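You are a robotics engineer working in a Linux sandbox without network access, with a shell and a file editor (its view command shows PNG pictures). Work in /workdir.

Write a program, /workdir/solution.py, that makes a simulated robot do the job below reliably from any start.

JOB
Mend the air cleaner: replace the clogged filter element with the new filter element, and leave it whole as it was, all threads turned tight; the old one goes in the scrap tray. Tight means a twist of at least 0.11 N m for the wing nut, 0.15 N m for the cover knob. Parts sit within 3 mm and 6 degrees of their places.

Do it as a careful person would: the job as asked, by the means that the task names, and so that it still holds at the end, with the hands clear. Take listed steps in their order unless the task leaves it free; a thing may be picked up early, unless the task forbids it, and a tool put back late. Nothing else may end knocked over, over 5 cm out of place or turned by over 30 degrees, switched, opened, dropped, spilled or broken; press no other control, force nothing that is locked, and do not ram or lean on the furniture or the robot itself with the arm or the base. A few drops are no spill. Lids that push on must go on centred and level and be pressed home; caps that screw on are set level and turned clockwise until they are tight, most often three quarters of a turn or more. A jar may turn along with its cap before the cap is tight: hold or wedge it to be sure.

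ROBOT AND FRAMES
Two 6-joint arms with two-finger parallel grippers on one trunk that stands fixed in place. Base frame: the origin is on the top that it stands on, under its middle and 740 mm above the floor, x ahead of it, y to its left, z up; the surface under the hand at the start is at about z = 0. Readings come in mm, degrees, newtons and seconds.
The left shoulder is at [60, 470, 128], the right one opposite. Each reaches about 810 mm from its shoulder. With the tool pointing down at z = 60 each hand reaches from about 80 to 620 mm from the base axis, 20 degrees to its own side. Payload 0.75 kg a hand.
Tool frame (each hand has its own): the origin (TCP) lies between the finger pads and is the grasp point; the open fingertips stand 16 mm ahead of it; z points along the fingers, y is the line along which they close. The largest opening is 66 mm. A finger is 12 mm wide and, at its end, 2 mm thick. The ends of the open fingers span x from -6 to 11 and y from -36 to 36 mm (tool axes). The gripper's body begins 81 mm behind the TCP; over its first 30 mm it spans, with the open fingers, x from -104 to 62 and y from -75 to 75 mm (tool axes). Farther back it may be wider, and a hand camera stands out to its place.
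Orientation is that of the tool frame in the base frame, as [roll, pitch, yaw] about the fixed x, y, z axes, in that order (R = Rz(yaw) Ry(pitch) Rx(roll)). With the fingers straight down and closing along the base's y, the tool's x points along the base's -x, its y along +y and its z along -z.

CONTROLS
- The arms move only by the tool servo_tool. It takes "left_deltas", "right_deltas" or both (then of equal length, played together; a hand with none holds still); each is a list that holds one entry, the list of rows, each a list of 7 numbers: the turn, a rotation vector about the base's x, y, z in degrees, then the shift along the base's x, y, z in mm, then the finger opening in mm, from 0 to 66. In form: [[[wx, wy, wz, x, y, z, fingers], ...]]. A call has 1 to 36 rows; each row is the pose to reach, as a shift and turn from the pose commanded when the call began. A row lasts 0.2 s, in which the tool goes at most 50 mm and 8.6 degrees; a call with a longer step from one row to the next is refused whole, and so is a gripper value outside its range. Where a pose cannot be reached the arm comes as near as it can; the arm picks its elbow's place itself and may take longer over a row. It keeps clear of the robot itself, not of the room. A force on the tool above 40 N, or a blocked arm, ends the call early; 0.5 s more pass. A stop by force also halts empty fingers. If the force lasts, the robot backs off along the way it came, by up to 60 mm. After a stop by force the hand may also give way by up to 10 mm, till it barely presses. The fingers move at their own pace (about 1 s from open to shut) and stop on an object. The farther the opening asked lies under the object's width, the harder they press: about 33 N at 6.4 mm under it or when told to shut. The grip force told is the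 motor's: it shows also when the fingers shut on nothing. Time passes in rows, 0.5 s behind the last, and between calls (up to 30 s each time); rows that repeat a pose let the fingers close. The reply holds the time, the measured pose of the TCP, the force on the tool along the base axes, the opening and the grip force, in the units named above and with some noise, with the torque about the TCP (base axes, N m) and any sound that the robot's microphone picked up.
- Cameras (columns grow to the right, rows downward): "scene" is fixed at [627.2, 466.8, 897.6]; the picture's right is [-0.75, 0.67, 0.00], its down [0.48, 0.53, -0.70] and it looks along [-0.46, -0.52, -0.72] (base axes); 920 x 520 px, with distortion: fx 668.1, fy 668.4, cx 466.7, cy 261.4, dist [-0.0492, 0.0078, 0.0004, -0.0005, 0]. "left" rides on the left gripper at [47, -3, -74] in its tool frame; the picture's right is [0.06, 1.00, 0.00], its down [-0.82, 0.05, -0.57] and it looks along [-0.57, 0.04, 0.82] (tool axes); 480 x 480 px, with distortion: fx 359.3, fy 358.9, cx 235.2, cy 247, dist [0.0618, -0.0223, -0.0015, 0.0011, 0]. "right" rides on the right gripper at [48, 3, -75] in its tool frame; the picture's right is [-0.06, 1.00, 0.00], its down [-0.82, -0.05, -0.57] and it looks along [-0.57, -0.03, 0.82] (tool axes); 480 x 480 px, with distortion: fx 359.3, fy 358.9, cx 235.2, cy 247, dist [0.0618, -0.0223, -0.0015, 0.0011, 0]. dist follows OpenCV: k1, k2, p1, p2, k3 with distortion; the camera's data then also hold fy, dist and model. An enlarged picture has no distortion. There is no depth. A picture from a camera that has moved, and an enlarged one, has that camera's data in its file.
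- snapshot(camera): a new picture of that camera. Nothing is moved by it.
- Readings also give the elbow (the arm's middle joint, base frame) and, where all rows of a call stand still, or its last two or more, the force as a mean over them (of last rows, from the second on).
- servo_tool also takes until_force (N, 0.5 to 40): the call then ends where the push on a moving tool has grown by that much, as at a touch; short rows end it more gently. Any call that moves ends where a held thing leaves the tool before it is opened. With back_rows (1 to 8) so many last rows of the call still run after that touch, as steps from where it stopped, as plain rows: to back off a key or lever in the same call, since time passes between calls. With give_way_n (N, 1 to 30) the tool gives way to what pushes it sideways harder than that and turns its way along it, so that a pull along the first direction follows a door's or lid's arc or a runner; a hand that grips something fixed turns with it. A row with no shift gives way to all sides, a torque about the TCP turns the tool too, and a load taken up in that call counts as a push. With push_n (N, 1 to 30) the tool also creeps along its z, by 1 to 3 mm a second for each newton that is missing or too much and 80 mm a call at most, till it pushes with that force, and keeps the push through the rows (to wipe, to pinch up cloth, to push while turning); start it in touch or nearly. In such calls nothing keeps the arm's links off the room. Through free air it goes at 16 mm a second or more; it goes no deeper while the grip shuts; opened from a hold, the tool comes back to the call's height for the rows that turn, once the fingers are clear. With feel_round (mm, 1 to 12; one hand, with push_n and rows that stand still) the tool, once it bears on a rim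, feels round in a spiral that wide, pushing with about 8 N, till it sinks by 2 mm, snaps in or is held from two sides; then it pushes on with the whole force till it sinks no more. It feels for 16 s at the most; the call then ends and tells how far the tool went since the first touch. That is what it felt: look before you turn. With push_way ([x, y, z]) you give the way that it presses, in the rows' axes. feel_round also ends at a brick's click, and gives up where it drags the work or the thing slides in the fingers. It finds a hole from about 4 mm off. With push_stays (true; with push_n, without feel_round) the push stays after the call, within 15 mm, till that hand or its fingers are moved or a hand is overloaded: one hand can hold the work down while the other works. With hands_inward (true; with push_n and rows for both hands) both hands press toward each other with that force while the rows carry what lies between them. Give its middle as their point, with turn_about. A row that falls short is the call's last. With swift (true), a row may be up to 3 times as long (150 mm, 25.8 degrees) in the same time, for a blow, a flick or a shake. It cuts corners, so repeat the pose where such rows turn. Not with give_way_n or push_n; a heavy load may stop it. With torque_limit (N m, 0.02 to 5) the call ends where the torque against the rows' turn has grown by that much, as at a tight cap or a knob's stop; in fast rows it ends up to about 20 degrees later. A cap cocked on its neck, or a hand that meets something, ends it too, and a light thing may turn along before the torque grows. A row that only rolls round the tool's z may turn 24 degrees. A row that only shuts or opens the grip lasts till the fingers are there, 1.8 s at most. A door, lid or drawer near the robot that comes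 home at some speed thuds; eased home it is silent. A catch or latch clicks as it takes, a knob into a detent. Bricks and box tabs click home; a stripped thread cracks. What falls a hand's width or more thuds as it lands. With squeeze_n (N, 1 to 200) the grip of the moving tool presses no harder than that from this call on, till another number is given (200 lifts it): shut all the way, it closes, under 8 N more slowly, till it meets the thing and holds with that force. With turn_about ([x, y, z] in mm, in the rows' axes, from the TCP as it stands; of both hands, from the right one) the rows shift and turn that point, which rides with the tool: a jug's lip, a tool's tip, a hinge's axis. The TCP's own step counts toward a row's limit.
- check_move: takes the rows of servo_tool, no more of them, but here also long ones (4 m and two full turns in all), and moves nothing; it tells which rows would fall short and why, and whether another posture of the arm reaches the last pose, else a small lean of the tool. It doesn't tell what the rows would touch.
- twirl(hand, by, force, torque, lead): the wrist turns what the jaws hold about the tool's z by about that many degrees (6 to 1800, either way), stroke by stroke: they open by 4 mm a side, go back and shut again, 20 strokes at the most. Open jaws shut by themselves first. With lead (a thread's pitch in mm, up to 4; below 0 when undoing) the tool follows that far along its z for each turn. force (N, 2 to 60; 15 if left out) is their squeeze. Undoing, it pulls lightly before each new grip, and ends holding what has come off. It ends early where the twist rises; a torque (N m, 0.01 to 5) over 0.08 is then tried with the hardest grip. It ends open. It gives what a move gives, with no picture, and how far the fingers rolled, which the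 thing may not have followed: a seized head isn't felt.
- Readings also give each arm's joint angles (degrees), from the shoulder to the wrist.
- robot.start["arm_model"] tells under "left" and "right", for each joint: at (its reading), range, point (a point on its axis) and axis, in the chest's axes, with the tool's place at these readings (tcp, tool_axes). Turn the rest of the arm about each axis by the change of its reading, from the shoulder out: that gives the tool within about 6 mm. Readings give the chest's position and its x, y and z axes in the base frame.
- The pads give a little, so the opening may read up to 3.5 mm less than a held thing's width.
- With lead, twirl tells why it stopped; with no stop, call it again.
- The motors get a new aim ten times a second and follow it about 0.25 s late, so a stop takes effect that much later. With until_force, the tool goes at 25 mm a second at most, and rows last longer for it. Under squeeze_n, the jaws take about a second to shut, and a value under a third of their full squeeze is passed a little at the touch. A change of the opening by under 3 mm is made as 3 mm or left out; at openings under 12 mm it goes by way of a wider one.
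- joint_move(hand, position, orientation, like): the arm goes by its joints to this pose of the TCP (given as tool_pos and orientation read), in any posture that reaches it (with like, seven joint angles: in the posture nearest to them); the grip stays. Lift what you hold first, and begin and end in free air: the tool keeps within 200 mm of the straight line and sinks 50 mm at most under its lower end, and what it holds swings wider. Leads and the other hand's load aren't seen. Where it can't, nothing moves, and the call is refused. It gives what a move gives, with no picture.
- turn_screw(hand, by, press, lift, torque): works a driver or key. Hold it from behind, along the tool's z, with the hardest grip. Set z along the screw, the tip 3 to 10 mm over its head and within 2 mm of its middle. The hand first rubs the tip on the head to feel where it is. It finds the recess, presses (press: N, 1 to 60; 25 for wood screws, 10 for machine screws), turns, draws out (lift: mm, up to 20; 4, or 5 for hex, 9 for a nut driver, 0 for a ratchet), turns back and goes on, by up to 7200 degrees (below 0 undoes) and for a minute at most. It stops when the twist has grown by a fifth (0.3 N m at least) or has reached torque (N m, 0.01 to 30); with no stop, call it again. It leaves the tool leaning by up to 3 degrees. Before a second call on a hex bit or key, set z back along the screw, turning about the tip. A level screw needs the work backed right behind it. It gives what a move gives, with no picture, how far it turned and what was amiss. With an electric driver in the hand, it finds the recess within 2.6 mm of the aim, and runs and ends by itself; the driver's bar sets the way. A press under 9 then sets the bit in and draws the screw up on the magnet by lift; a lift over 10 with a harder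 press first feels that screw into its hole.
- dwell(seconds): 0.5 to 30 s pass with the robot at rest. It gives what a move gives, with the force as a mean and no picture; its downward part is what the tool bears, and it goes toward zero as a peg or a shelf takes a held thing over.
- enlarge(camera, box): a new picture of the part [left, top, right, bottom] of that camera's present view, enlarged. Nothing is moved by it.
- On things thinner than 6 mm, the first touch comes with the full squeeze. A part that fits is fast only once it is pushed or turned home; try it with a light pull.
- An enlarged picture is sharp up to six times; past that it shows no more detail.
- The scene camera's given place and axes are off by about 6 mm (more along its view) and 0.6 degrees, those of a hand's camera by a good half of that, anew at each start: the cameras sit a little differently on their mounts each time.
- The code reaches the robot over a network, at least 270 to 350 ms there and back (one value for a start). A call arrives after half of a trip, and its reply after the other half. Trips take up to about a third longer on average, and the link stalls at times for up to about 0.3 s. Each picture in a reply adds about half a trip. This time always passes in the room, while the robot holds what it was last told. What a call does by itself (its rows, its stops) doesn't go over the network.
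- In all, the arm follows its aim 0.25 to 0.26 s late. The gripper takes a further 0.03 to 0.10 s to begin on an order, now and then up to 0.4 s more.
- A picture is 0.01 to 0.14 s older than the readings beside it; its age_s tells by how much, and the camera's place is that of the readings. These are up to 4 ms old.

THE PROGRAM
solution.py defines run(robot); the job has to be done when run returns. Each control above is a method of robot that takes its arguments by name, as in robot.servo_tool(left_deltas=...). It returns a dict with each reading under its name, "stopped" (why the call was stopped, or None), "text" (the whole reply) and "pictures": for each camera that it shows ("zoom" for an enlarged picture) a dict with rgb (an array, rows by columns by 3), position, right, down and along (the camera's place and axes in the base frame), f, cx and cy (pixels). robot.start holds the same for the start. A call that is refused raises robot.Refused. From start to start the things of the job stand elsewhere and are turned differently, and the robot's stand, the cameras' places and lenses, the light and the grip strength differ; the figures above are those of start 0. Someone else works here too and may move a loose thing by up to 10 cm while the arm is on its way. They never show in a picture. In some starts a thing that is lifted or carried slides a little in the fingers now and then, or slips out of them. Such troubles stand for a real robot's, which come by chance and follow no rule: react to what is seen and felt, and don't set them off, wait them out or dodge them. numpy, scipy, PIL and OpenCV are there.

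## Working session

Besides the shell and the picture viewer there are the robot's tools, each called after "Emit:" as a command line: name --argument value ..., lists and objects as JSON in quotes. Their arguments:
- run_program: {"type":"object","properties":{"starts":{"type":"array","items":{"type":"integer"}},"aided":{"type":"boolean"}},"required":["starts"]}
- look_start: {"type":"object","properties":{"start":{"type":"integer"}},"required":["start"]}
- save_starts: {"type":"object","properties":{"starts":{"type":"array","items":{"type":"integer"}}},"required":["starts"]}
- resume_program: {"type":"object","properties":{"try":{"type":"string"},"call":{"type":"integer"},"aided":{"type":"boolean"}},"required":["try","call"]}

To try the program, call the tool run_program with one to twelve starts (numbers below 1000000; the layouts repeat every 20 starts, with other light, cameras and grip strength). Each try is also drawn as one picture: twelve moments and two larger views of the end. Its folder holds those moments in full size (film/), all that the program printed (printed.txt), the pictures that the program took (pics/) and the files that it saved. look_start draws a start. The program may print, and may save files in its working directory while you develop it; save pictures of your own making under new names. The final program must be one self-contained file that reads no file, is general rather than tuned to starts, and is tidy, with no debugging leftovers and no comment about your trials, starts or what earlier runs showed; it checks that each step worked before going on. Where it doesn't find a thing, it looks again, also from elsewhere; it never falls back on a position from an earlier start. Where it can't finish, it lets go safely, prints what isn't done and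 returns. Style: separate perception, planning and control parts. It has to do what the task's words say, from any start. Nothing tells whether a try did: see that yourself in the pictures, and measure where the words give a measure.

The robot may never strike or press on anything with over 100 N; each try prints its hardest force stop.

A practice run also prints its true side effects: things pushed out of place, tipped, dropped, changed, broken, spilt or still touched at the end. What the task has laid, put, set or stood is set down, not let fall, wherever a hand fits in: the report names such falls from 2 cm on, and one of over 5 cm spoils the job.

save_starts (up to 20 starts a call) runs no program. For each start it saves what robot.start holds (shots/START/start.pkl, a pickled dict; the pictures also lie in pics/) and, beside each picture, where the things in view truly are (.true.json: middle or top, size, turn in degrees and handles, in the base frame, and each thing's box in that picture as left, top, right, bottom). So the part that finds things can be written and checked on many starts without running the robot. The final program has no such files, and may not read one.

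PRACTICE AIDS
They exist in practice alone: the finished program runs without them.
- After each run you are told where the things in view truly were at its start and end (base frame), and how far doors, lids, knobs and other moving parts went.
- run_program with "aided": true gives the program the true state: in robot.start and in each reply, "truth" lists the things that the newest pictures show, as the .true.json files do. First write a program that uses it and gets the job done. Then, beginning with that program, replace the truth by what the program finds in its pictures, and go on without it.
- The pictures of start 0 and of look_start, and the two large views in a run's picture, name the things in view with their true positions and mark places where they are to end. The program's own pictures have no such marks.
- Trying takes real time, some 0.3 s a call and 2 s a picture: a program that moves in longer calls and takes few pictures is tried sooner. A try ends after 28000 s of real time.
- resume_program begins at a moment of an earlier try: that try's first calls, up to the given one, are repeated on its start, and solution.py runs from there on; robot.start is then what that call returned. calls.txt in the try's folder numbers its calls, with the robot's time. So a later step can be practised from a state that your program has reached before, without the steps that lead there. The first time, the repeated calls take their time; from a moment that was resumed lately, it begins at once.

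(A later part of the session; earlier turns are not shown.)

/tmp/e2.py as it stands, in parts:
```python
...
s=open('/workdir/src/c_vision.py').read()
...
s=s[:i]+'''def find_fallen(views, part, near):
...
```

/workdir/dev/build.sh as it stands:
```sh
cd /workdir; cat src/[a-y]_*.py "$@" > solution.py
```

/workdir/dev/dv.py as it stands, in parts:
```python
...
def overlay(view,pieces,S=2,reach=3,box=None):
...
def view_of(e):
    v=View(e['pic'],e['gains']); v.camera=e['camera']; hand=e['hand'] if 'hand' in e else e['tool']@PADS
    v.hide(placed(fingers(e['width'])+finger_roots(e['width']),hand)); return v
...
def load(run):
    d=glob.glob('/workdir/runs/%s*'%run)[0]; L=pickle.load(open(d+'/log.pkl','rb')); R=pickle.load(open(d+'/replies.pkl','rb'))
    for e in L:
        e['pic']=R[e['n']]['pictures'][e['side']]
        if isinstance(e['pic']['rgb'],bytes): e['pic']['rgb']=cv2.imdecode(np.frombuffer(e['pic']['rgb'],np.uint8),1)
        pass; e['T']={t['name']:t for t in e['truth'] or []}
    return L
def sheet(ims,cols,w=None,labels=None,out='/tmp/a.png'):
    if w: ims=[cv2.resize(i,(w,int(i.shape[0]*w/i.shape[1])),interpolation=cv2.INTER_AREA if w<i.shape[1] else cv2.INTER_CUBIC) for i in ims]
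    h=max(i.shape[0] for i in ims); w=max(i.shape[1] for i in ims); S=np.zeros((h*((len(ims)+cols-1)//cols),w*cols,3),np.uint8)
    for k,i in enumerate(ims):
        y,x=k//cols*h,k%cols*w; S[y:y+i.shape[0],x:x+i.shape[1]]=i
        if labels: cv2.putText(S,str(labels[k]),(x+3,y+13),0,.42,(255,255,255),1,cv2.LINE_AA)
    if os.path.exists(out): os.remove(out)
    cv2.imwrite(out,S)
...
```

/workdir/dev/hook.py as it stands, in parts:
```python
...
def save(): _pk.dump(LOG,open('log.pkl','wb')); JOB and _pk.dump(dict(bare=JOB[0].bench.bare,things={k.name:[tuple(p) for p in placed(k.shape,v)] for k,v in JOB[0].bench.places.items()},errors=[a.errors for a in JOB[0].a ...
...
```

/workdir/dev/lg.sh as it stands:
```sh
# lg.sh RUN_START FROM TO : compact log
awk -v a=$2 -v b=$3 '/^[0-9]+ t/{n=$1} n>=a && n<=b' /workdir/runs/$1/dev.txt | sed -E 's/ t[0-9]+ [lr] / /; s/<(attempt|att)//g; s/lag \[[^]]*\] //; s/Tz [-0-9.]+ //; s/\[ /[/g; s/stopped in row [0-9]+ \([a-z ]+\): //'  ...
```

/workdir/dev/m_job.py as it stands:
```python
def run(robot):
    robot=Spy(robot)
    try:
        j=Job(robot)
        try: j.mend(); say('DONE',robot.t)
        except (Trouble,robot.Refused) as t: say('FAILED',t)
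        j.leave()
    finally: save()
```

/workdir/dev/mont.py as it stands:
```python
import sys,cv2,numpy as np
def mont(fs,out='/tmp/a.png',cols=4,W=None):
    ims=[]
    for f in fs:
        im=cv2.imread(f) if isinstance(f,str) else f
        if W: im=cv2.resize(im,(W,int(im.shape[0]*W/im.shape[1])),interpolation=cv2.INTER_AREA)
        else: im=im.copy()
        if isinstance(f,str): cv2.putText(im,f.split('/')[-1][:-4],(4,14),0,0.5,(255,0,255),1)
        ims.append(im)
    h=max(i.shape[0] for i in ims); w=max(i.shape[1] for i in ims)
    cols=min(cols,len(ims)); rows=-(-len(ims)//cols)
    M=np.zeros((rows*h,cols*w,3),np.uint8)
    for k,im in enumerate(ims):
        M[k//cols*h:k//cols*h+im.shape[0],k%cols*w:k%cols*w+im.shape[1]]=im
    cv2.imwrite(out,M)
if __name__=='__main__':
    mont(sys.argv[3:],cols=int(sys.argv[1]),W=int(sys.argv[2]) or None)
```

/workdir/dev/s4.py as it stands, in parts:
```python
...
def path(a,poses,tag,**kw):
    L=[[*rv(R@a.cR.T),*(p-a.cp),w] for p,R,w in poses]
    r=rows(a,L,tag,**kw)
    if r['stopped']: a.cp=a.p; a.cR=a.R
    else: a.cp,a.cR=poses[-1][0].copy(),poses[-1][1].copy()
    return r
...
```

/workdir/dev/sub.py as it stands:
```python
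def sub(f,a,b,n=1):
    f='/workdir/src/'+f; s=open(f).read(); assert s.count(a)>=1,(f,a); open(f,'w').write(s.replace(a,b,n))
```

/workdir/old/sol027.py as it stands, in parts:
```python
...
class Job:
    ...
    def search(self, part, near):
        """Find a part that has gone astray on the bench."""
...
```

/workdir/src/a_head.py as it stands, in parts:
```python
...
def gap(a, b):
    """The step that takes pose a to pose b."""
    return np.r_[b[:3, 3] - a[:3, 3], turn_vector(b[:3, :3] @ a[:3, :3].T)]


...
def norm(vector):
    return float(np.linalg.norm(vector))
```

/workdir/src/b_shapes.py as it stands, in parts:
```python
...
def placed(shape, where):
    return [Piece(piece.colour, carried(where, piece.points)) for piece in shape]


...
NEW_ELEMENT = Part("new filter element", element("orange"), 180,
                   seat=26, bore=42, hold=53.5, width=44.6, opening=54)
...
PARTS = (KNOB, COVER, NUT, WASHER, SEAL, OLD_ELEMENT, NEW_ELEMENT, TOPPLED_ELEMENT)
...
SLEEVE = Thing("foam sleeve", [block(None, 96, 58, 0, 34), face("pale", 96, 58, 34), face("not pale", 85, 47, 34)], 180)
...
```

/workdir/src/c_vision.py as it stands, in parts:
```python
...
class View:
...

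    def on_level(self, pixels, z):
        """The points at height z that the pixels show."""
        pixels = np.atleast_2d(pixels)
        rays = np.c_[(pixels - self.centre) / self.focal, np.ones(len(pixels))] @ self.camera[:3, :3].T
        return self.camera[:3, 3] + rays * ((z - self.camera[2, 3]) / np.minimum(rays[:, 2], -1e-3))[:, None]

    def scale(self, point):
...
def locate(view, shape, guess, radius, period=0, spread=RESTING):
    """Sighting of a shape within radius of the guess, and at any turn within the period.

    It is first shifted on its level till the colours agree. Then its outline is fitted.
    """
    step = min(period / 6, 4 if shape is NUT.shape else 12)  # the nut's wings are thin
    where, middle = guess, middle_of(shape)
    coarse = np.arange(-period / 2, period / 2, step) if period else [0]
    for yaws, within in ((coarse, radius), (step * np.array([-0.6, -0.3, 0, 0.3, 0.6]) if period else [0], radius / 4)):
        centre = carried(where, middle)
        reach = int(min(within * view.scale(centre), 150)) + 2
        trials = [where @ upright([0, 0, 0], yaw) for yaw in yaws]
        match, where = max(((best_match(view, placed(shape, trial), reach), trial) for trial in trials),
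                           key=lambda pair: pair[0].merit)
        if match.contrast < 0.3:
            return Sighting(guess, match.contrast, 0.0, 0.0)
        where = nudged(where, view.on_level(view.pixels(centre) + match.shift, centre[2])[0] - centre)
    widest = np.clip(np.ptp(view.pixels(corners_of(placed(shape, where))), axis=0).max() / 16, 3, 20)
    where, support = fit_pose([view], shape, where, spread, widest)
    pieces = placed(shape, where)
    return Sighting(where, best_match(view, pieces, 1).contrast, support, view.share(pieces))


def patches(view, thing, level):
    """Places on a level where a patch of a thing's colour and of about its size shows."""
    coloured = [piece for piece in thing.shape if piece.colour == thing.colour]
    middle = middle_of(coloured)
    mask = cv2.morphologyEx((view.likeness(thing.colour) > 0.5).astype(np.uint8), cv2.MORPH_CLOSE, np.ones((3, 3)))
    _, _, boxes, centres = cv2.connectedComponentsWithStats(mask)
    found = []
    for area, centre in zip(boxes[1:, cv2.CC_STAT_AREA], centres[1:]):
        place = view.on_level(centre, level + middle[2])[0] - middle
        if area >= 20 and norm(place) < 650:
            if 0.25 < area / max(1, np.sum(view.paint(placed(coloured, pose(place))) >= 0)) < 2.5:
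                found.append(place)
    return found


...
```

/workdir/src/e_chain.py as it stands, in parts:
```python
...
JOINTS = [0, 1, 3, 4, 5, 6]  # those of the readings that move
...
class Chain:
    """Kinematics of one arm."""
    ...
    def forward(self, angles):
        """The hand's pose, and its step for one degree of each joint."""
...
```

```bash
cd /workdir; for s in 421 442 443 445 449; do echo "== $s"; grep -E '!!!|FAILED|DONE|=== STEP' runs/051_start$s/dev.txt | cut -c1-170 | grep -v "centre_sleeve<install \[" | grep -v -E "SURPRISE|DROP PLAN|DROP SPOTS|TROUBLE park<remove" | awk '/=== STEP/{st=$0;next} {if(st){print st;st=""} print}'; done
```

```text
== 421
=== STEP remove cover knob call 69 t 110.7
!!! DROPPED cover knob [114. -27. 0.]
!!! RECOVERED? cover knob True 6.8 true [109. -25. 12.] 11
=== STEP remove wing nut call 291 t 457.4
!!! DROPPED wing nut [-85. 15. 10.]
!!! RECOVERED? wing nut True 6.8 true [154. 34. 9.] 0
=== STEP remove wide washer call 598 t 925.5
!!! DROPPED wide washer [54. 89. 0.]
!!! RECOVERED? wide washer True 0.0 true [ 57. -128. 2.] 0
=== STEP remove sealing washer call 704 t 1088.4
!!! DROPPED sealing washer [112. 3. 0.]
!!! RECOVERED? sealing washer True 0.0 true [109. 4. 4.] 0
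=== STEP remove clogged filter element call 769 t 1187.0
!!! TROUBLE play<play<play2<travel the clogged filter element left the fingers
!!! RECOVERED? clogged filter element True 0.0 true [-172. 38. 23.] 0
=== STEP install sealing washer call 930 t 1416.8
!!! TROUBLE pick<move_to_room<fetch<install the fingers ran into something at the sealing washer
!!! RECOVERED? sealing washer True 0.0 true [109. 4. 4.] 0
=== STEP install wide washer call 1062 t 1599.5
!!! TROUBLE play<play<play2<glide the wide washer left the fingers
!!! RECOVERED? wide washer False 0.0 true [ 0. 0. 82.] 0
=== STEP install cover knob call 1346 t 2024.5
!!! TROUBLE see_on_bench<pick<move_to_room<fetch the cover knob is not where it was
!!! RECOVERED? cover knob True 6.8 true [112. -45. 14.] 44
!!! TROUBLE see_on_bench<pick<fetch<install the cover knob is not where it was
!!! RECOVERED? cover knob True 6.8 true [112. -45. 14.] 44
!!! TROUBLE see_on_bench<pick<fetch<install the cover knob is not where it was
!!! RECOVERED? cover knob True 6.8 true [112. -45. 14.] 44
!!! TROUBLE see_on_bench<pick<fetch<install the cover knob is not where it was
FAILED the cover knob is not where it was
== 442
=== STEP remove cover knob call 69 t 109.8
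!!! DROPPED cover knob [85. -2. 10.]
!!! RECOVERED? cover knob True 6.8 true [177. 54. 11.] 0
=== STEP remove wing nut call 325 t 500.2
!!! DROPPED wing nut [84. -8. 10.]
!!! RECOVERED? wing nut True 6.8 true [169. 121. 9.] 0
=== STEP remove wide washer call 629 t 961.1
!!! DROPPED wide washer [-36. 87. 0.]
!!! RECOVERED? wide washer True 0.0 true [-89. 121. 2.] 0
=== STEP remove sealing washer call 729 t 1113.8
!!! DROPPED sealing washer [112. 14. 0.]
!!! RECOVERED? sealing washer True 0.0 true [110. 13. 4.] 0
=== STEP install new filter element call 843 t 1275.0
!!! TROUBLE play<play<play2<travel the new filter element left the fingers
!!! TROUBLE pick<move_to_room<recover<rec the fingers are not around the new filter element
!!! RECOVERED? new filter element True 0.0 true [ 4. 1. 84.] 53
!!! TROUBLE see_on_bench<pick<move_to_room<recover the new filter element is not where it was
!!! RECOVERED? new filter element True 0.0 true [ 4. 1. 84.] 53
!!! TROUBLE pick<move_to_room<recover<rec the fingers are not around the new filter element
!!! RECOVERED? new filter element True 0.0 true [ 4. 1. 84.] 53
FAILED the fingers are not around the new filter element
== 443
=== STEP remove cover knob call 69 t 108.6
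!!! DROP skipped cover knob
=== STEP remove wing nut call 260 t 406.4
!!! DROPPED wing nut [-41. -83. 0.]
!!! RECOVERED? wing nut True 6.8 true [-39. -81. 9.] 0
=== STEP remove wide washer call 511 t 771.3
!!! DROPPED wide washer [-115. 2. 0.]
!!! RECOVERED? wide washer True 0.0 true [-114. 1. 2.] 0
=== STEP remove sealing washer call 575 t 878.4
!!! DROPPED sealing washer [-26. -78. 0.]
!!! TROUBLE see_on_bench<pick<move_to_room<recover the sealing washer is not where it was
!!! RECOVERED? sealing washer True 0.0 true [-28. -75. 19.] 28
!!! TROUBLE see_on_bench<pick<move_to_room<recover the sealing washer is not where it was
!!! RECOVERED? sealing washer True 0.0 true [-28. -75. 19.] 28
!!! TROUBLE see_on_bench<pick<move_to_room<recover the sealing washer is not where it was
!!! RECOVERED? sealing washer True 0.0 true [-28. -75. 19.] 28
FAILED the sealing washer is not where it was
== 445
=== STEP remove cover knob call 75 t 113.3
!!! DROPPED cover knob [-69. -84. 0.]
!!! RECOVERED? cover knob True 6.8 true [-64. -78. 11.] 0
=== STEP remove wing nut call 313 t 470.5
!!! DROPPED wing nut [-34. 94. 0.]
!!! RECOVERED? wing nut True 6.8 true [-34. 86. 9.] 0
=== STEP remove wide washer call 567 t 836.4
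!!! DROP skipped wide washer
=== STEP remove sealing washer call 610 t 900.1
!!! DROP skipped sealing washer
=== STEP install new filter element call 703 t 1012.9
!!! TROUBLE slide_on<install<do_next_step<att the new filter element catches on the foam sleeve
!!! RECOVERED? new filter element True 0.0 true [106. 194. 23.] 0
!!! TROUBLE slide_on<install<do_next_step<att the new filter element catches on the foam sleeve
!!! RECOVERED? new filter element True 0.0 true [ 95. 194. 23.] 0
=== STEP install cover knob call 1425 t 1963.8
!!! TROUBLE pick<move_to_room<fetch<install the fingers ran into something at the cover knob
!!! RECOVERED? cover knob True 6.8 true [-64. -78. 11.] 0
!!! TROUBLE pick<move_to_room<fetch<install the fingers ran into something at the cover knob
!!! RECOVERED? cover knob True 6.8 true [-64. -78. 11.] 0
!!! TROUBLE pick<move_to_room<fetch<install the fingers ran into something at the cover knob
!!! RECOVERED? cover knob True 6.8 true [-64. -78. 11.] 0
!!! TROUBLE pick<move_to_room<fetch<install the fingers ran into something at the cover knob
FAILED the fingers ran into something at the cover knob
== 449
=== STEP remove cover knob call 69 t 105.1
!!! DROPPED cover knob [-114. 4. 0.]
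!!! RECOVERED? cover knob True 6.3 true [-106. 4. 13.] 12
=== STEP remove wing nut call 279 t 427.4
!!! DROPPED wing nut [-118. 16. 0.]
!!! RECOVERED? wing nut True 6.8 true [-115. 29. 9.] 0
=== STEP remove wide washer call 532 t 801.1
!!! DROP skipped wide washer
=== STEP remove sealing washer call 572 t 860.0
!!! DROPPED sealing washer [-86. -2. 10.]
!!! RECOVERED? sealing washer True 0.0 true [-192. 7. 4.] 0
=== STEP install wing nut call 913 t 1296.5
!!! TROUBLE pick<move_to_room<fetch<install the fingers ran into something at the wing nut
!!! RECOVERED? wing nut True 6.8 true [-115. 30. 9.] 0
!!! TROUBLE pick<move_to_room<fetch<install the fingers ran into something at the wing nut
!!! RECOVERED? wing nut True 6.8 true [-115. 31. 9.] 0
!!! TROUBLE pick<move_to_room<fetch<install the fingers ran into something at the wing nut
!!! RECOVERED? wing nut True 6.8 true [-116. 32. 9.] 0
!!! TROUBLE pick<fetch<install<do_next_step the fingers ran into something at the wing nut
FAILED the fingers ran into something at the wing nut
```

```bash
cd /workdir; grep -n "STEP install new filter" -A400 runs/051_start442/dev.txt | grep -v -E "sightings<find|sight_on_stud|ANCHOR" | sed -E 's/^[0-9]+-//; s/ t[0-9]+ [lr] / /; s/play2<//; s/lag \[[^]]*\] //; s/Tz [-0-9.]+ //; s/\[ /[/g' | cut -c1-190 | awk 'NR>18' | grep -v "travel<fly" | head -70
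```

```text
!!! TROUBLE play<play<travel the new filter element left the fingers
867 relax<release [136.3 -108.1 169. ] h90 tl0.2 F [0 1 -5] w 0.0  
868 grip<release [136.3 -108.2 169.5] h90 tl0.2 F [0 -1 -6] w 15.9  
SEE new filter element find_fallen<seek c0.64 s0.23 v1.00 [152.4 -90.2 11. ] moved [15.2 17.3 1. -0.9 0.1 37.1] ERR [14.3 21.5 -50. ] yaw 25.1 tilt 0.9/53
SEE new filter element find_fallen<seek c0.79 s0.47 v1.00 [113.6 -113.9 11.1] moved [-23.7 -6.5 1.1 1.5 0.1 37.6] ERR [-24.5 -2.8 -49.9] yaw 25.6 tilt 1.5/53
SEE new filter element find_fallen<seek c0.88 s0.46 v1.00 [164.8 -123. 6.5] moved [27.6 -15.5 -3.5 1.6 -0.5 -50.4] ERR [26. -12.3 -54.5] yaw -62.4 tilt 1.6/53
927 hover<approach [133.5 -167.6 140.3] h102 tl51.5 F [2 0 5] w 65.5  
928 hover<approach [134. -167.2 134.6] h103 tl51.7 F [1 0 4] w 65.5  
929 hover<approach [133.3 -167.5 127.5] h103 tl51.5 F [1 0 6] w 65.5  
SEE new filter element see_on_bench<pick c0.70 s0.90 v0.84 [140.1 -96.3 66.4] moved [0.2 -2.3 -2.5 -0.1 0.2 -0.1] ERR [0.1 -2.8 -3.2] yaw -0.4 tilt 51.4/53
932 go_straight<pick [135.9 -153.6 106.7] h102 tl49.9 F [-1 -7 -1] w 65.5  
933 shift<pick [136.3 -146.2 93.4] h101 tl47.9 F [-2 -7 -2] w 65.5  
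SEE new filter element see_on_bench<pick c0.65 s0.96 v1.00 [138.7 -94. 65.3] moved [-1.4 2.3 -1.1 0.1 0.3 -0.2] ERR [-1.3 -0.4 -4.3] yaw -0.9 tilt 51.5/53
!!! TROUBLE pick<move_to_room<recover<rec the fingers are not around the new filter element
!!! RECOVERED? new filter element True 0.0 true [4. 1. 84.] 53
SEE new filter element find_fallen<seek c0.63 s0.24 v1.00 [153.5 -89.7 8.6] moved [16.3 17.8 -1.4 -1.3 0.4 38.5] ERR [15.4 22.2 -52.4] yaw 26.5 tilt 1.3/53
SEE new filter element find_fallen<seek c0.79 s0.49 v1.00 [113. -113.2 10.3] moved [-24.2 -5.7 0.3 1.8 0.2 37.3] ERR [-24.9 -2.1 -50.7] yaw 25.3 tilt 1.8/53
SEE new filter element find_fallen<seek c0.88 s0.45 v1.00 [165.6 -122.6 4.8] moved [28.4 -15.1 -5.2 1.6 -0.5 -50.2] ERR [26.8 -11.9 -56.2] yaw -62.2 tilt 1.6/53
988 hover<approach [133.4 -167. 139.9] h103 tl51.6 F [3 2 4] w 65.5  
989 hover<approach [133.8 -167.3 133.3] h102 tl51.5 F [1 0 2] w 65.5  
990 hover<approach [133.9 -167.2 126.9] h103 tl51.6 F [4 0 4] w 65.5  
SEE new filter element see_on_bench<pick c0.68 s0.87 v0.85 [139.6 -96. 66.4] moved [-0.1 -2.1 -2. -0.1 0.3 -0.2] ERR [-0.2 -2.5 -3.2] yaw -0.5 tilt 51.4/53
993 go_straight<pick [133.8 -150.6 108.3] h103 tl50.7 F [-2 -6 -2] w 65.5  
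994 shift<pick [136. -143.4 94.7] h101 tl48.6 F [-1 -6 0] w 65.5  
995 trim<shift [137.9 -141.7 96.9] h102 tl49.5 F [0 -1 0] w 65.5  
996 trim<shift [137.4 -141.1 97.2] h102 tl49.7 F [0 3 1] w 65.5  
997 trim<shift [135.9 -141.1 97.5] h103 tl49.7 F [0 4 1] w 65.5  
998 trim<shift [135.1 -140.7 97.9] h103 tl49.7 F [1 2 0] w 65.5  
999 trim<shift [136.6 -140.9 98.2] h102 tl49.9 F [-1 2 0] w 65.5  
1000 trim<shift [136.3 -138. 100.9] h103 tl51.0 F [1 5 1] w 65.5  
SEE new filter element see_on_bench<pick c0.06 s0.00 v0.00 [139.6 -96. 66.4] moved [0. 0. 0. 0. 0. 0.] 
!!! TROUBLE see_on_bench<pick<move_to_room<recover the new filter element is not where it was
!!! RECOVERED? new filter element True 0.0 true [4. 1. 84.] 53
SEE new filter element find_fallen<seek c0.65 s0.21 v1.00 [152.4 -91.1 10.7] moved [15.2 16.3 0.7 -0.8 0. 36.5] ERR [14.2 20.5 -50.3] yaw 24.5 tilt 0.8/53
SEE new filter element find_fallen<seek c0.77 s0.49 v1.00 [112.4 -113.2 9. ] moved [-24.8 -5.7 -1. 1.6 -0.1 37.5] ERR [-25.7 -2.1 -52. ] yaw 25.5 tilt 1.6/53
SEE new filter element find_fallen<seek c0.87 s0.48 v1.00 [164.5 -122.3 7.2] moved [27.2 -14.8 -2.8 1.7 -0.4 -50.6] ERR [25.7 -11.6 -53.8] yaw -62.6 tilt 1.7/53
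1055 hover<approach [134.5 -167.7 140.7] h102 tl51.3 F [2 1 4] w 65.5  
1056 hover<approach [133.9 -167. 133.9] h103 tl51.6 F [2 0 5] w 65.5  
1057 hover<approach [133. -167.2 127. ] h103 tl51.2 F [3 0 4] w 65.5  
SEE new filter element see_on_bench<pick c0.69 s0.94 v0.88 [139.8 -95.5 66.7] moved [0.1 -1.4 -1.6 -0.1 0.4 -0.3] ERR [-0.1 -1.9 -3. ] yaw -0.6 tilt 51.3/53
1060 go_straight<pick [136.2 -151.7 107.2] h102 tl50.2 F [0 -7 -1] w 65.5  
1061 shift<pick [137.5 -145.5 93.1] h101 tl48.0 F [0 -7 0] w 65.5  
1062 trim<shift [136.7 -144.4 93.6] h102 tl48.1 F [-2 -2 -1] w 65.5  
1063 trim<shift [138.6 -145.6 92.5] h101 tl47.6 F [1 1 1] w 65.5  
SEE new filter element see_on_bench<pick c0.64 s0.86 v1.00 [138.7 -94.6 65.1] moved [-1.2 0.9 -1.6 -0.2 0.3 -0.2] ERR [-1.3 -0.9 -4.5] yaw -1.2 tilt 51.1/53
!!! TROUBLE pick<move_to_room<recover<rec the fingers are not around the new filter element
!!! RECOVERED? new filter element True 0.0 true [4. 1. 84.] 53
FAILED the fingers are not around the new filter element
```

```bash
cd /workdir; cat > /tmp/v.py <<'E'
import sys; sys.path.insert(0,'/workdir/dev')
from dv import *
ims=[];lab=[]
L=load('051_start442')
for e in L:
    if e['n']>880 and 'pick' in e['by']:
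        v=view_of(e); s=[x for x in e['seen'] if x[0]=='new filter element'][0]
        ims.append(overlay(v,placed(NEW_ELEMENT.shape,s[2]),S=1)); lab.append('%d'%(e['n']))
print(lab); sheet(ims[:6],3,w=400,labels=lab)
E
python /tmp/v.py
```

```text
['931', '935', '992', '1002', '1059', '1065']
```

View /tmp/a.png

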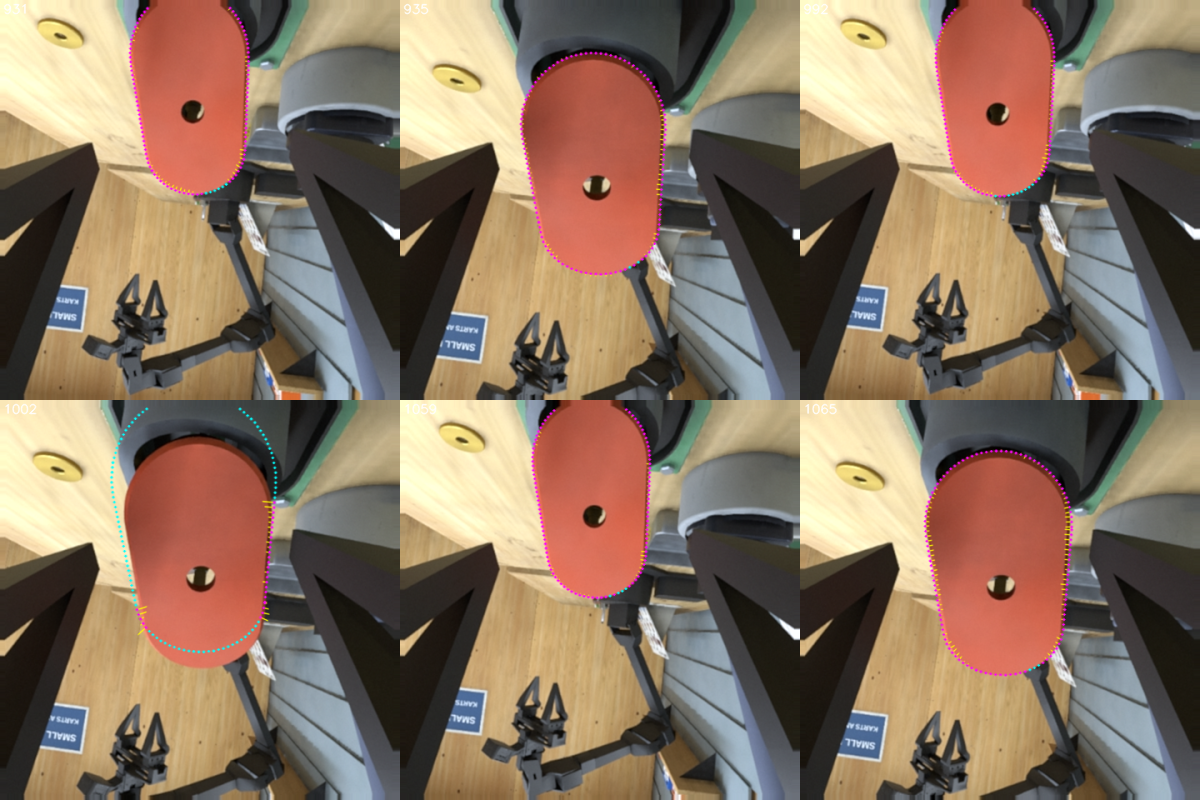

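```bash
cd /workdir; cat > dev/t_sag.py <<'E'
import sys,re; sys.path.insert(0,'/workdir/dev')
from dv import *
rows=[]
for run in ('051_start442','051_start421','050_start438','046_start9','046_start16','045_start15','044_start0','044_start9','044_start6','049_start420'):
    d=glob.glob('/workdir/runs/%s*'%run)[0]; R=pickle.load(open(d+'/replies.pkl','rb')); ch={s:Chain(R[0],s) for s in('left','right')}
    for l in open(d+'/dev.txt'):
        m=re.match(r'(\d+) t\d+ ([lr]) (\S+) .*tl([\d.]+) lag \[(.*?)\] .* w ([\d.]+)(.*)',l)
        if not m or m[7].strip() or not re.search('travel|go_straight|hover',m[3]): continue
        side='left' if m[2]=='l' else 'right'; q=np.array(R[int(m[1])][side+'_joint angles'])[JOINTS]; c=ch[side]
        H,J=c.forward(q); z=H[:3,2]
        # moment of a weight along the hand about each joint's axis
        mom=np.cross(z,[0,0,-1])@J[3:]
        rows.append([float(m[4]),*np.array(m[5].split(),float),*mom[[1,2,3,4]],np.hypot(*(H[:2,3]-c.points[1][:2]))])
A=np.array(rows); np.save('/tmp/sag.npy',A); print(len(A))
for lo,hi in ((-.9,-.6),(-.6,-.45),(-.45,-.25),(-.25,-.05),(-.05,.05),(.05,.25),(.25,.45),(.45,.6),(.6,.9)):
    s=(A[:,7]>lo)&(A[:,7]<=hi)
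    if s.any(): print(lo,hi,s.sum(),'mom',A[s,4:8].mean(0),'lag',np.median(A[s,1:4],0),'sd',A[s,1:4].std(0),'lever',A[s,8].mean().round())
E
python dev/t_sag.py; grep -E "^(92[5-9]|93[0-3]) " runs/051_start442/dev.txt | cut -c1-170
```

```text
2298
-0.45 -0.25 46 mom [-0.28 -0.28 -0.04 -0.3 ] lag [-0.3 -0.2  0. ] sd [0.95 0.59 0.37] lever 444.0
-0.25 -0.05 47 mom [-0.12 -0.12 -0.18 -0.17] lag [-0.2 -0.1 -0.1] sd [0.7  0.52 0.37] lever 387.0
-0.05 0.05 2015 mom [-0.   -0.    0.02 -0.  ] lag [-0.3 -0.4  0. ] sd [0.63 0.59 0.31] lever 335.0
0.05 0.25 98 mom [ 0.11  0.11 -0.01  0.08] lag [-0.6 -0.6  0.1] sd [0.62 0.44 0.27] lever 341.0
0.25 0.45 78 mom [ 0.38  0.38 -0.03  0.36] lag [ 0.   0.  -0.3] sd [0.28 0.38 0.29] lever 260.0
0.45 0.6 2 mom [ 0.78  0.78 -0.02  0.52] lag [ 0.1  -0.65 -0.05] sd [0.1  0.05 0.25] lever 311.0
0.6 0.9 12 mom [ 0.8   0.8  -0.07  0.69] lag [ 0.   0.  -0.3] sd [0.08 0.1  0.24] lever 298.0
926 t1421 r play2<travel<fly [ 132.3 -167.4 149.6] h103 tl51.7 lag [ 0.1 0. -0.4] F [1 0 5] Tz 0.1 w 65.5  
927 t1422 r play2<hover<approach [ 133.5 -167.6 140.3] h102 tl51.5 lag [-0. -0.1 -0.3] F [2 0 5] Tz 0.01 w 65.5  
928 t1423 r play2<hover<approach [ 134. -167.2 134.6] h103 tl51.7 lag [-0. 0. -0.3] F [1 0 4] Tz 0.14 w 65.5  
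929 t1424 r play2<hover<approach [ 133.3 -167.5 127.5] h103 tl51.5 lag [ 0.1 0. -0.3] F [1 0 6] Tz 0.14 w 65.5  
932 t1428 r play2<go_straight<pick [ 135.9 -153.6 106.7] h102 tl49.9 lag [ 0.2 -0.6 -0.3] F [-1 -7 -1] Tz 0.17 w 65.5  
933 t1429 r play2<shift<pick [ 136.3 -146.2 93.4] h101 tl47.9 lag [ 0.3 -0.4 0.4] F [-2 -7 -2] Tz -0.06 w 65.5  
```

```bash
cd /workdir; python - <<'E'
import sys; sys.path.insert(0,'/workdir/dev')
from dv import *
R=pickle.load(open('runs/051_start442/replies.pkl','rb')); c=Chain(R[0],'right'); print(c.low,c.high)
for n in (926,929,932,933,993,994,995,1000):
    print(n,R[n]['right_joint angles'],R[n]['right_tool_pos'],R[n]['right_orientation'],[l for l in R[n]['text'].split('\n') if not l.startswith(('left_','right_','chest','time'))])
E
grep -E "^\s*(93[23])\b" runs/051_start442/calls.txt | cut -c1-400
```

```text
[-175. -104.    2. -175. -105. -175.] [175.  70. 178. 175. 126. 175.]
926 [77.0, -37.2, 0.0, 151.7, 21.1, 12.8, -35.2] [111.9, -174.9, 160.5] [-165.3, 52.3, -79.0] ["right joints allow a turn about the tool's z of: [210.0, -140.0]"]
929 [76.8, -34.2, 0.0, 154.7, 32.3, 7.6, -46.3] [114.5, -176.1, 137.8] [-165.5, 51.8, -80.0] ["right joints allow a turn about the tool's z of: [230.0, -130.0]"]
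932 [77.9, -26.9, 0.0, 154.1, 46.0, 2.5, -60.0] [119.1, -163.7, 116.0] [-165.0, 49.5, -80.3] ["right joints allow a turn about the tool's z of: [280.0, -110.0]"]
933 [78.3, -22.6, 0.0, 152.9, 53.8, 1.5, -67.4] [120.4, -157.0, 102.0] [-166.1, 47.3, -81.5] ["right joints allow a turn about the tool's z of: [330.0, -80.0]"]
993 [77.8, -26.7, 0.0, 153.9, 59.1, 2.7, -73.1] [118.2, -162.0, 116.3] [-165.3, 49.8, -80.3] ["right joints allow a turn about the tool's z of: [280.0, -110.0]"]
994 [78.1, -22.2, 0.0, 152.9, 70.9, 1.6, -84.6] [121.0, -155.9, 101.7] [-166.2, 47.4, -81.6] ["right joints allow a turn about the tool's z of: [320.0, -70.0]"]
995 [78.1, -22.2, 0.0, 152.8, 74.5, 0.9, -88.0] [123.3, -155.9, 102.3] [-165.6, 47.6, -81.6] ["right joints allow a turn about the tool's z of: [360.0, -140.0]"]
1000 [78.9, -22.3, 0.0, 152.8, 75.6, 0.3, -89.0] [121.3, -154.7, 103.4] [-165.1, 47.8, -81.0] ["right joints allow a turn about the tool's z of: [310.0, -220.0]"]
932 1428.0 s servo_tool
933 1429.1 s servo_tool
```

```bash
cd /workdir; cat > /tmp/e.py <<'E'
import sys; sys.path.insert(0,'/workdir/dev')
from sub import sub
sub('c_vision.py','''    def on_level(self, pixels, z):
        """The points at height z that the pixels show."""
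        pixels = np.atleast_2d(pixels)
        rays = np.c_[(pixels - self.centre) / self.focal, np.ones(len(pixels))] @ self.camera[:3, :3].T
        return self.camera[:3, 3] + rays * ((z - self.camera[2, 3]) / np.minimum(rays[:, 2], -1e-3))[:, None]
''','''    def on_plane(self, pixel, point, normal=(0, 0, 1)):
        """What a pixel shows of the plane through a point."""
        ray = self.camera[:3, :3] @ np.r_[(pixel - self.centre) / self.focal, 1]
        return self.camera[:3, 3] + ray * ((point - self.camera[:3, 3]) @ normal) / min(ray @ normal, -1e-3)
''')
sub('c_vision.py','''view.on_level(view.pixels(centre) + match.shift, centre[2])[0] - centre)''','''view.on_plane(view.pixels(centre)[0] + match.shift, centre, where[:3, 2]) - centre)''')
sub('c_vision.py','''view.on_level(centre, level + middle[2])[0] - middle''','''view.on_plane(centre, middle + [0, 0, level]) - middle''')
E
python /tmp/e.py; grep -n on_level src/* dev/hook.py; cat > /tmp/v.py <<'E'
import sys; sys.path.insert(0,'/workdir/dev')
from dv import *
L=load('051_start442'); d=[]
for e in L:
    for name,guess,res,cs,a,k in e['seen']:
        p=next((p for p in (*PARTS,SLEEVE) if p.name==name),None)
        if p and 'pick' in e['by']:
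            r=locate(view_of(e),p.shape,guess,*a,**k); print(e['n'],name,np.round(gap(res,r.pose),1),np.round(cs,2),np.round(r[1:3],2)) if norm(gap(res,r.pose))>.3 else d.append(1)
            break
print(len(d),'same')
E
python /tmp/v.py; sh dev/build.sh dev/hook.py dev/m_job.py
```

```text
699 wide washer [ 0.  -0.  -0.1 -0.  -0.1 -0.3] [0.9  0.85] [0.9  0.89]
708 wide washer [ 0.1 -0.  -0.2 -0.1 -0.2 -1.5] [0.88 0.94] [0.87 0.97]
931 new filter element [ 0.1  0.8 -0.5  0.1  0.  -0.1] [0.7 0.9] [0.71 0.94]
935 new filter element [ 0.1  0.4 -0.1  0.1  0.  -0. ] [0.65 0.96] [0.65 0.97]
992 new filter element [ 0.1  0.7 -0.4  0.1  0.1 -0.1] [0.68 0.87] [0.69 0.95]
1002 new filter element [-1.8  7.8  5.8  0.1  0.4 -0.2] [0.06 0.  ] [0.62 0.76]
1059 new filter element [ 0.1  0.5 -0.2  0.2  0.1 -0. ] [0.69 0.94] [0.69 0.97]
1065 new filter element [ 0.   1.  -0.3  0.4  0.1  0. ] [0.64 0.86] [0.65 0.97]
6 same
```

Emit:
run_program --starts '[407,412,413,414,415,416,417,418,419,422,424,426]' --aided true

```text
start 407: the program ran to its end; ended at 1788 s after 1238 calls; force stops 0; side effects: none; picture: runs/052_start407/film.png
truly, at the start (base frame, mm): new filter element middle [370.0, 182.0, 23.0], turned -126.0 degrees; air cleaner cover middle [230.0, 70.0, 68.0], turned -90.0 degrees; cover knob middle [230.0, 70.0, 121.0], turned -90.0 degrees; scrap top [350.0, -200.0, 4.0], turned -90.0 degrees; scrap tray middle [350.0, -200.0, 15.0], turned -90.0 degrees; leaflet middle [627.0, 147.0, 133.0], turned -88.0 degrees
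truly, at the end (base frame, mm): air cleaner cover middle [229.0, 70.0, 68.0], turned -91.0 degrees; cover knob middle [230.0, 70.0, 121.0], turned -98.0 degrees; clogged filter element middle [349.0, -201.0, 27.0], turned -90.0 degrees; scrap top [350.0, -200.0, 4.0], turned -90.0 degrees; scrap tray middle [350.0, -200.0, 15.0], turned -90.0 degrees

start 412: the program ran to its end; ended at 1867 s after 1245 calls; force stops 0; side effects: none; picture: runs/052_start412/film.png
truly, at the start (base frame, mm): new filter element middle [229.0, 246.0, 23.0], turned 56.0 degrees; air cleaner cover middle [230.0, 70.0, 68.0], turned -90.0 degrees; cover knob middle [230.0, 70.0, 121.0], turned -90.0 degrees; scrap top [350.0, -200.0, 4.0], turned -90.0 degrees; scrap tray middle [350.0, -200.0, 15.0], turned -90.0 degrees; leaflet middle [561.0, -10.0, 133.0], turned -87.0 degrees
truly, at the end (base frame, mm): air cleaner cover middle [230.0, 69.0, 68.0], turned -90.0 degrees; cover knob middle [230.0, 70.0, 121.0], turned -94.0 degrees; clogged filter element middle [349.0, -200.0, 27.0], turned -90.0 degrees; scrap top [350.0, -200.0, 4.0], turned -90.0 degrees; scrap tray middle [350.0, -200.0, 15.0], turned -90.0 degrees

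start 413: the program ran to its end; ended at 1762 s after 1191 calls; force stops 0; side effects: none; picture: runs/052_start413/film.png
truly, at the start (base frame, mm): new filter element middle [251.0, 271.0, 23.0], turned -35.0 degrees; air cleaner cover middle [130.0, -30.0, 68.0], turned -90.0 degrees; cover knob middle [130.0, -30.0, 121.0], turned -90.0 degrees; scrap top [250.0, -300.0, 4.0], turned -90.0 degrees; leaflet middle [461.0, -89.0, 133.0], turned -79.0 degrees; scrap tray middle [250.0, -300.0, 15.0], turned -90.0 degrees
truly, at the end (base frame, mm): air cleaner cover middle [130.0, -30.0, 68.0], turned -91.0 degrees; cover knob middle [130.0, -30.0, 121.0], turned -93.0 degrees; clogged filter element middle [249.0, -301.0, 27.0], turned -90.0 degrees; scrap top [250.0, -300.0, 4.0], turned -90.0 degrees; scrap tray middle [250.0, -300.0, 15.0], turned -90.0 degrees; leaflet middle [461.0, -89.0, 133.0], turned -79.0 degrees

start 414: the program ran to its end; ended at 1717 s after 1181 calls; force stops 0; side effects: none; picture: runs/052_start414/film.png
truly, at the start (base frame, mm): new filter element middle [61.0, -198.0, 23.0], turned 92.0 degrees; air cleaner cover middle [170.0, -120.0, 68.0], turned 90.0 degrees; cover knob middle [170.0, -120.0, 121.0], turned 90.0 degrees
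truly, at the end (base frame, mm): air cleaner cover middle [170.0, -119.0, 68.0], turned 90.0 degrees; cover knob middle [170.0, -120.0, 121.0], turned -114.0 degrees; clogged filter element middle [48.0, 152.0, 27.0], turned 90.0 degrees; scrap top [50.0, 150.0, 4.0], turned 90.0 degrees; scrap tray middle [50.0, 150.0, 15.0], turned 90.0 degrees

start 415: the program ran to its end; ended at 1724 s after 1233 calls; force stops 0; side effects: none; picture: runs/052_start415/film.png
truly, at the start (base frame, mm): new filter element middle [326.0, 200.0, 23.0], turned 11.0 degrees; air cleaner cover middle [230.0, 70.0, 68.0], turned -90.0 degrees; cover knob middle [230.0, 70.0, 121.0], turned -90.0 degrees; scrap top [350.0, -200.0, 4.0], turned -90.0 degrees; scrap tray middle [350.0, -200.0, 15.0], turned -90.0 degrees; leaflet middle [552.0, 152.0, 133.0], turned -88.0 degrees
truly, at the end (base frame, mm): air cleaner cover middle [230.0, 71.0, 68.0], turned -90.0 degrees; cover knob middle [230.0, 70.0, 121.0], turned -95.0 degrees; clogged filter element middle [350.0, -199.0, 27.0], turned -90.0 degrees; scrap top [350.0, -200.0, 4.0], turned -90.0 degrees; scrap tray middle [350.0, -200.0, 15.0], turned -90.0 degrees

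start 416: the program ran to its end; ended at 1820 s after 1235 calls; force stops 0; side effects: none; picture: runs/052_start416/film.png
truly, at the start (base frame, mm): new filter element middle [295.0, -177.0, 23.0], turned 80.0 degrees; air cleaner cover middle [220.0, -20.0, 68.0], turned 90.0 degrees; cover knob middle [220.0, -20.0, 121.0], turned 90.0 degrees; scrap tray middle [100.0, 250.0, 15.0], turned 90.0 degrees
truly, at the end (base frame, mm): air cleaner cover middle [220.0, -20.0, 68.0], turned 91.0 degrees; cover knob middle [220.0, -20.0, 121.0], turned -109.0 degrees; clogged filter element middle [99.0, 248.0, 27.0], turned 89.0 degrees; scrap top [100.0, 250.0, 4.0], turned 90.0 degrees; scrap tray middle [100.0, 250.0, 15.0], turned 90.0 degrees

start 417: the program ran to its end; ended at 1992 s after 1409 calls; force stops 0; side effects: none; picture: runs/052_start417/film.png
truly, at the start (base frame, mm): new filter element middle [321.0, 250.0, 23.0], turned -83.0 degrees; air cleaner cover middle [130.0, 70.0, 68.0], turned -90.0 degrees; cover knob middle [130.0, 70.0, 121.0], turned -90.0 degrees; scrap top [250.0, -200.0, 4.0], turned -90.0 degrees; leaflet middle [509.0, 27.0, 133.0], turned -94.0 degrees; scrap tray middle [250.0, -200.0, 15.0], turned -90.0 degrees
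truly, at the end (base frame, mm): air cleaner cover middle [130.0, 69.0, 68.0], turned -90.0 degrees; cover knob middle [130.0, 70.0, 121.0], turned -91.0 degrees; clogged filter element middle [251.0, -198.0, 27.0], turned -90.0 degrees; scrap top [250.0, -200.0, 4.0], turned -90.0 degrees; scrap tray middle [250.0, -200.0, 15.0], turned -90.0 degrees

start 418: the program ran to its end; ended at 1794 s after 1278 calls; force stops 1, the hardest at 40 N; side effects: none; picture: runs/052_start418/film.png
truly, at the start (base frame, mm): new filter element middle [328.0, 159.0, 23.0], turned 93.0 degrees; air cleaner cover middle [180.0, 120.0, 68.0], turned -90.0 degrees; cover knob middle [180.0, 120.0, 121.0], turned -90.0 degrees; scrap top [300.0, -150.0, 4.0], turned -90.0 degrees; leaflet middle [551.0, 183.0, 133.0], turned -90.0 degrees
truly, at the end (base frame, mm): air cleaner cover middle [181.0, 120.0, 68.0], turned -90.0 degrees; cover knob middle [180.0, 120.0, 121.0], turned -88.0 degrees; clogged filter element middle [300.0, -150.0, 27.0], turned -90.0 degrees; scrap top [300.0, -150.0, 4.0], turned -90.0 degrees; scrap tray middle [300.0, -150.0, 15.0], turned -90.0 degrees; leaflet middle [551.0, 183.0, 133.0], turned -90.0 degrees

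start 419: the program ran to its end; ended at 1771 s after 1257 calls; force stops 0; side effects: none; picture: runs/052_start419/film.png
truly, at the start (base frame, mm): new filter element middle [359.0, 153.0, 23.0], turned -64.0 degrees; air cleaner cover middle [230.0, 70.0, 68.0], turned -90.0 degrees; cover knob middle [230.0, 70.0, 121.0], turned -90.0 degrees; scrap top [350.0, -200.0, 4.0], turned -90.0 degrees; scrap tray middle [350.0, -200.0, 15.0], turned -90.0 degrees; leaflet middle [603.0, 168.0, 133.0], turned -85.0 degrees
truly, at the end (base frame, mm): air cleaner cover middle [230.0, 69.0, 68.0], turned -90.0 degrees; cover knob middle [230.0, 70.0, 121.0], turned -88.0 degrees; clogged filter element middle [350.0, -199.0, 27.0], turned -90.0 degrees; scrap top [350.0, -200.0, 4.0], turned -90.0 degrees; scrap tray middle [350.0, -200.0, 15.0], turned -90.0 degrees

start 422: the program ran to its end; ended at 2129 s after 1529 calls; force stops 0; side effects: none; picture: runs/052_start422/film.png
truly, at the start (base frame, mm): new filter element middle [55.0, -270.0, 23.0], turned -132.0 degrees; air cleaner cover middle [120.0, -120.0, 68.0], turned 90.0 degrees; cover knob middle [120.0, -120.0, 121.0], turned 90.0 degrees; scrap top [0.0, 150.0, 4.0], turned 90.0 degrees
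truly, at the end (base frame, mm): air cleaner cover middle [120.0, -120.0, 68.0], turned 91.0 degrees; cover knob middle [120.0, -120.0, 121.0], turned -106.0 degrees; clogged filter element middle [-3.0, 148.0, 27.0], turned 90.0 degrees; scrap top [0.0, 150.0, 4.0], turned 90.0 degrees; scrap tray middle [0.0, 150.0, 15.0], turned 90.0 degrees

start 424: the program ran to its end; ended at 1770 s after 1236 calls; force stops 0; side effects: none; picture: runs/052_start424/film.png
truly, at the start (base frame, mm): new filter element middle [121.0, 232.0, 23.0], turned 23.0 degrees; air cleaner cover middle [180.0, 20.0, 68.0], turned -90.0 degrees; cover knob middle [180.0, 20.0, 121.0], turned -90.0 degrees; scrap top [300.0, -250.0, 4.0], turned -90.0 degrees; scrap tray middle [300.0, -250.0, 15.0], turned -90.0 degrees; leaflet middle [571.0, -17.0, 133.0], turned -96.0 degrees
truly, at the end (base frame, mm): air cleaner cover middle [180.0, 19.0, 68.0], turned -90.0 degrees; cover knob middle [180.0, 20.0, 121.0], turned -87.0 degrees; clogged filter element middle [302.0, -245.0, 27.0], turned -90.0 degrees; scrap top [300.0, -250.0, 4.0], turned -90.0 degrees; scrap tray middle [300.0, -250.0, 15.0], turned -90.0 degrees

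start 426: the program ran to its end; ended at 1901 s after 1270 calls; force stops 0; side effects: none; picture: runs/052_start426/film.png
truly, at the start (base frame, mm): new filter element middle [338.0, 220.0, 23.0], turned 36.0 degrees; air cleaner cover middle [230.0, 70.0, 68.0], turned -90.0 degrees; cover knob middle [230.0, 70.0, 121.0], turned -90.0 degrees; scrap top [350.0, -200.0, 4.0], turned -90.0 degrees; leaflet middle [522.0, 190.0, 133.0], turned -90.0 degrees; scrap tray middle [350.0, -200.0, 15.0], turned -90.0 degrees
truly, at the end (base frame, mm): air cleaner cover middle [230.0, 70.0, 68.0], turned -90.0 degrees; cover knob middle [230.0, 70.0, 121.0], turned -76.0 degrees; clogged filter element middle [348.0, -199.0, 27.0], turned -90.0 degrees; scrap top [350.0, -200.0, 4.0], turned -90.0 degrees; scrap tray middle [350.0, -200.0, 15.0], turned -90.0 degrees; leaflet middle [522.0, 190.0, 133.0], turned -90.0 degrees
```

```bash
cd /workdir; for d in runs/052_*; do f=$d/dev.txt; echo "== $(basename $d) $(grep -E '^(DONE|FAILED)' $f)"; grep -E '!!! TROUBLE' $f | cut -c13-150 | uniq -c; done; grep -h -B3 -A2 -E "force|blocked" runs/052_start418/dev.txt | grep -v SEE | cut -c1-230 | head -12; cat dev/t_slide.py | head -30
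```

```text
== 052_start407 DONE 1783.8
      1 play<play<glide<lift_off the clogged filter element left the fingers
== 052_start412 DONE 1862.8
      1 see_on_bench<pick<fetch<install the wide washer is not where it was
== 052_start413 DONE 1758.3
== 052_start414 DONE 1712.1
== 052_start415 DONE 1720.2
== 052_start416 DONE 1815.4
== 052_start417 DONE 1987.4
      1 play<play<travel<fly the new filter element left the fingers
== 052_start418 DONE 1789.6
      1 unscrew<remove<do_next_step<att the hand was stopped while it turned the wing nut
== 052_start419 DONE 1766.4
      1 see_on_bench<pick<fetch<install the cover is not where it was
== 052_start422 DONE 2123.7
      1 see_on_bench<pick<fetch<install the wide washer is not where it was
      3 pick<move_to_room<recover<do_next_step the fingers ran into something at the wide washer
== 052_start424 DONE 1766.3
== 052_start426 DONE 1896.5
      1 see_on_bench<pick<fetch<install the cover knob is not where it was
465 t667 l glide<grasp_to_turn<unscrew [177.6 121.7 111.9] h-106 tl0.4 lag [ 0.1 -0.3 0. ] F [ 0 -2 5] Tz 0.0 w 23.4  
466 t668 l glide<grasp_to_turn<unscrew [178.4 121.9 108.8] h-106 tl0.2 lag [ 0.1 -0.2 -0.1] F [ 1 -2 5] Tz -0.02 w 23.4  
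467 t669 l grip<grasp<grasp_to_turn [179.7 122.1 107.7] h-106 tl0.2 lag [-0.1 -0.3 0. ] F [0 3 2] Tz 0.01 w 14.4  
468 t671 l roll<unscrew<remove [179. 122.3 108. ] h-83 tl0.5 lag [-0.3 0. -0. ] F [ 0 5 -4] Tz -0.39 w 15.9 stopped in row 4 (left hand): the force on the tool passed its limit at 40 N (the readings are from after the 
!!! TROUBLE unscrew<remove<do_next_step<att the hand was stopped while it turned the wing nut
469 t672 l glide<lift_off<free_hand [179.1 120.8 117.5] h-81 tl1.0 lag [-1.3 -0.5 0.1] F [ 0 0 -7] Tz 0.0 w 15.0  
import glob,re,sys,numpy as np
AB={'cover knob':'K','cover':'C','wing nut':'N','wide washer':'W','sealing washer':'S','clogged filter element':'O','new filter element':'E'}
for pat in sys.argv[1:]:
  for d in sorted(glob.glob('/workdir/runs/%s_start*'%pat)):
    out=[]; prev=None
    for l in open(d+'/dev.txt'):
        m=re.match(r'SEE (.*) see_held<(\w+) c(\S+) s(\S+) .*moved \[([^]]*)\]',l)
        if m:
            v=np.array(m[5].split(),float); key=(m[1],m[2])
            if key!=prev and float(m[4])>.55 and (np.linalg.norm(v[:3])>2.6 or np.linalg.norm(v[3:5])>5): out.append('%s%s(xy%.0f z%.0f r%.0f)'%(AB[m[1]],m[2][1],np.linalg.norm(v[:2]),v[2],np.linalg.norm(v[3:5])))
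            prev=key if float(m[4])>.55 else prev
        m=re.match(r'!!! TROUBLE (\S+) the (.*) left the fingers',l)
        if m: out.append('DROP-'+AB[m[2]])
    print(d.split('/')[-1],*out)
```

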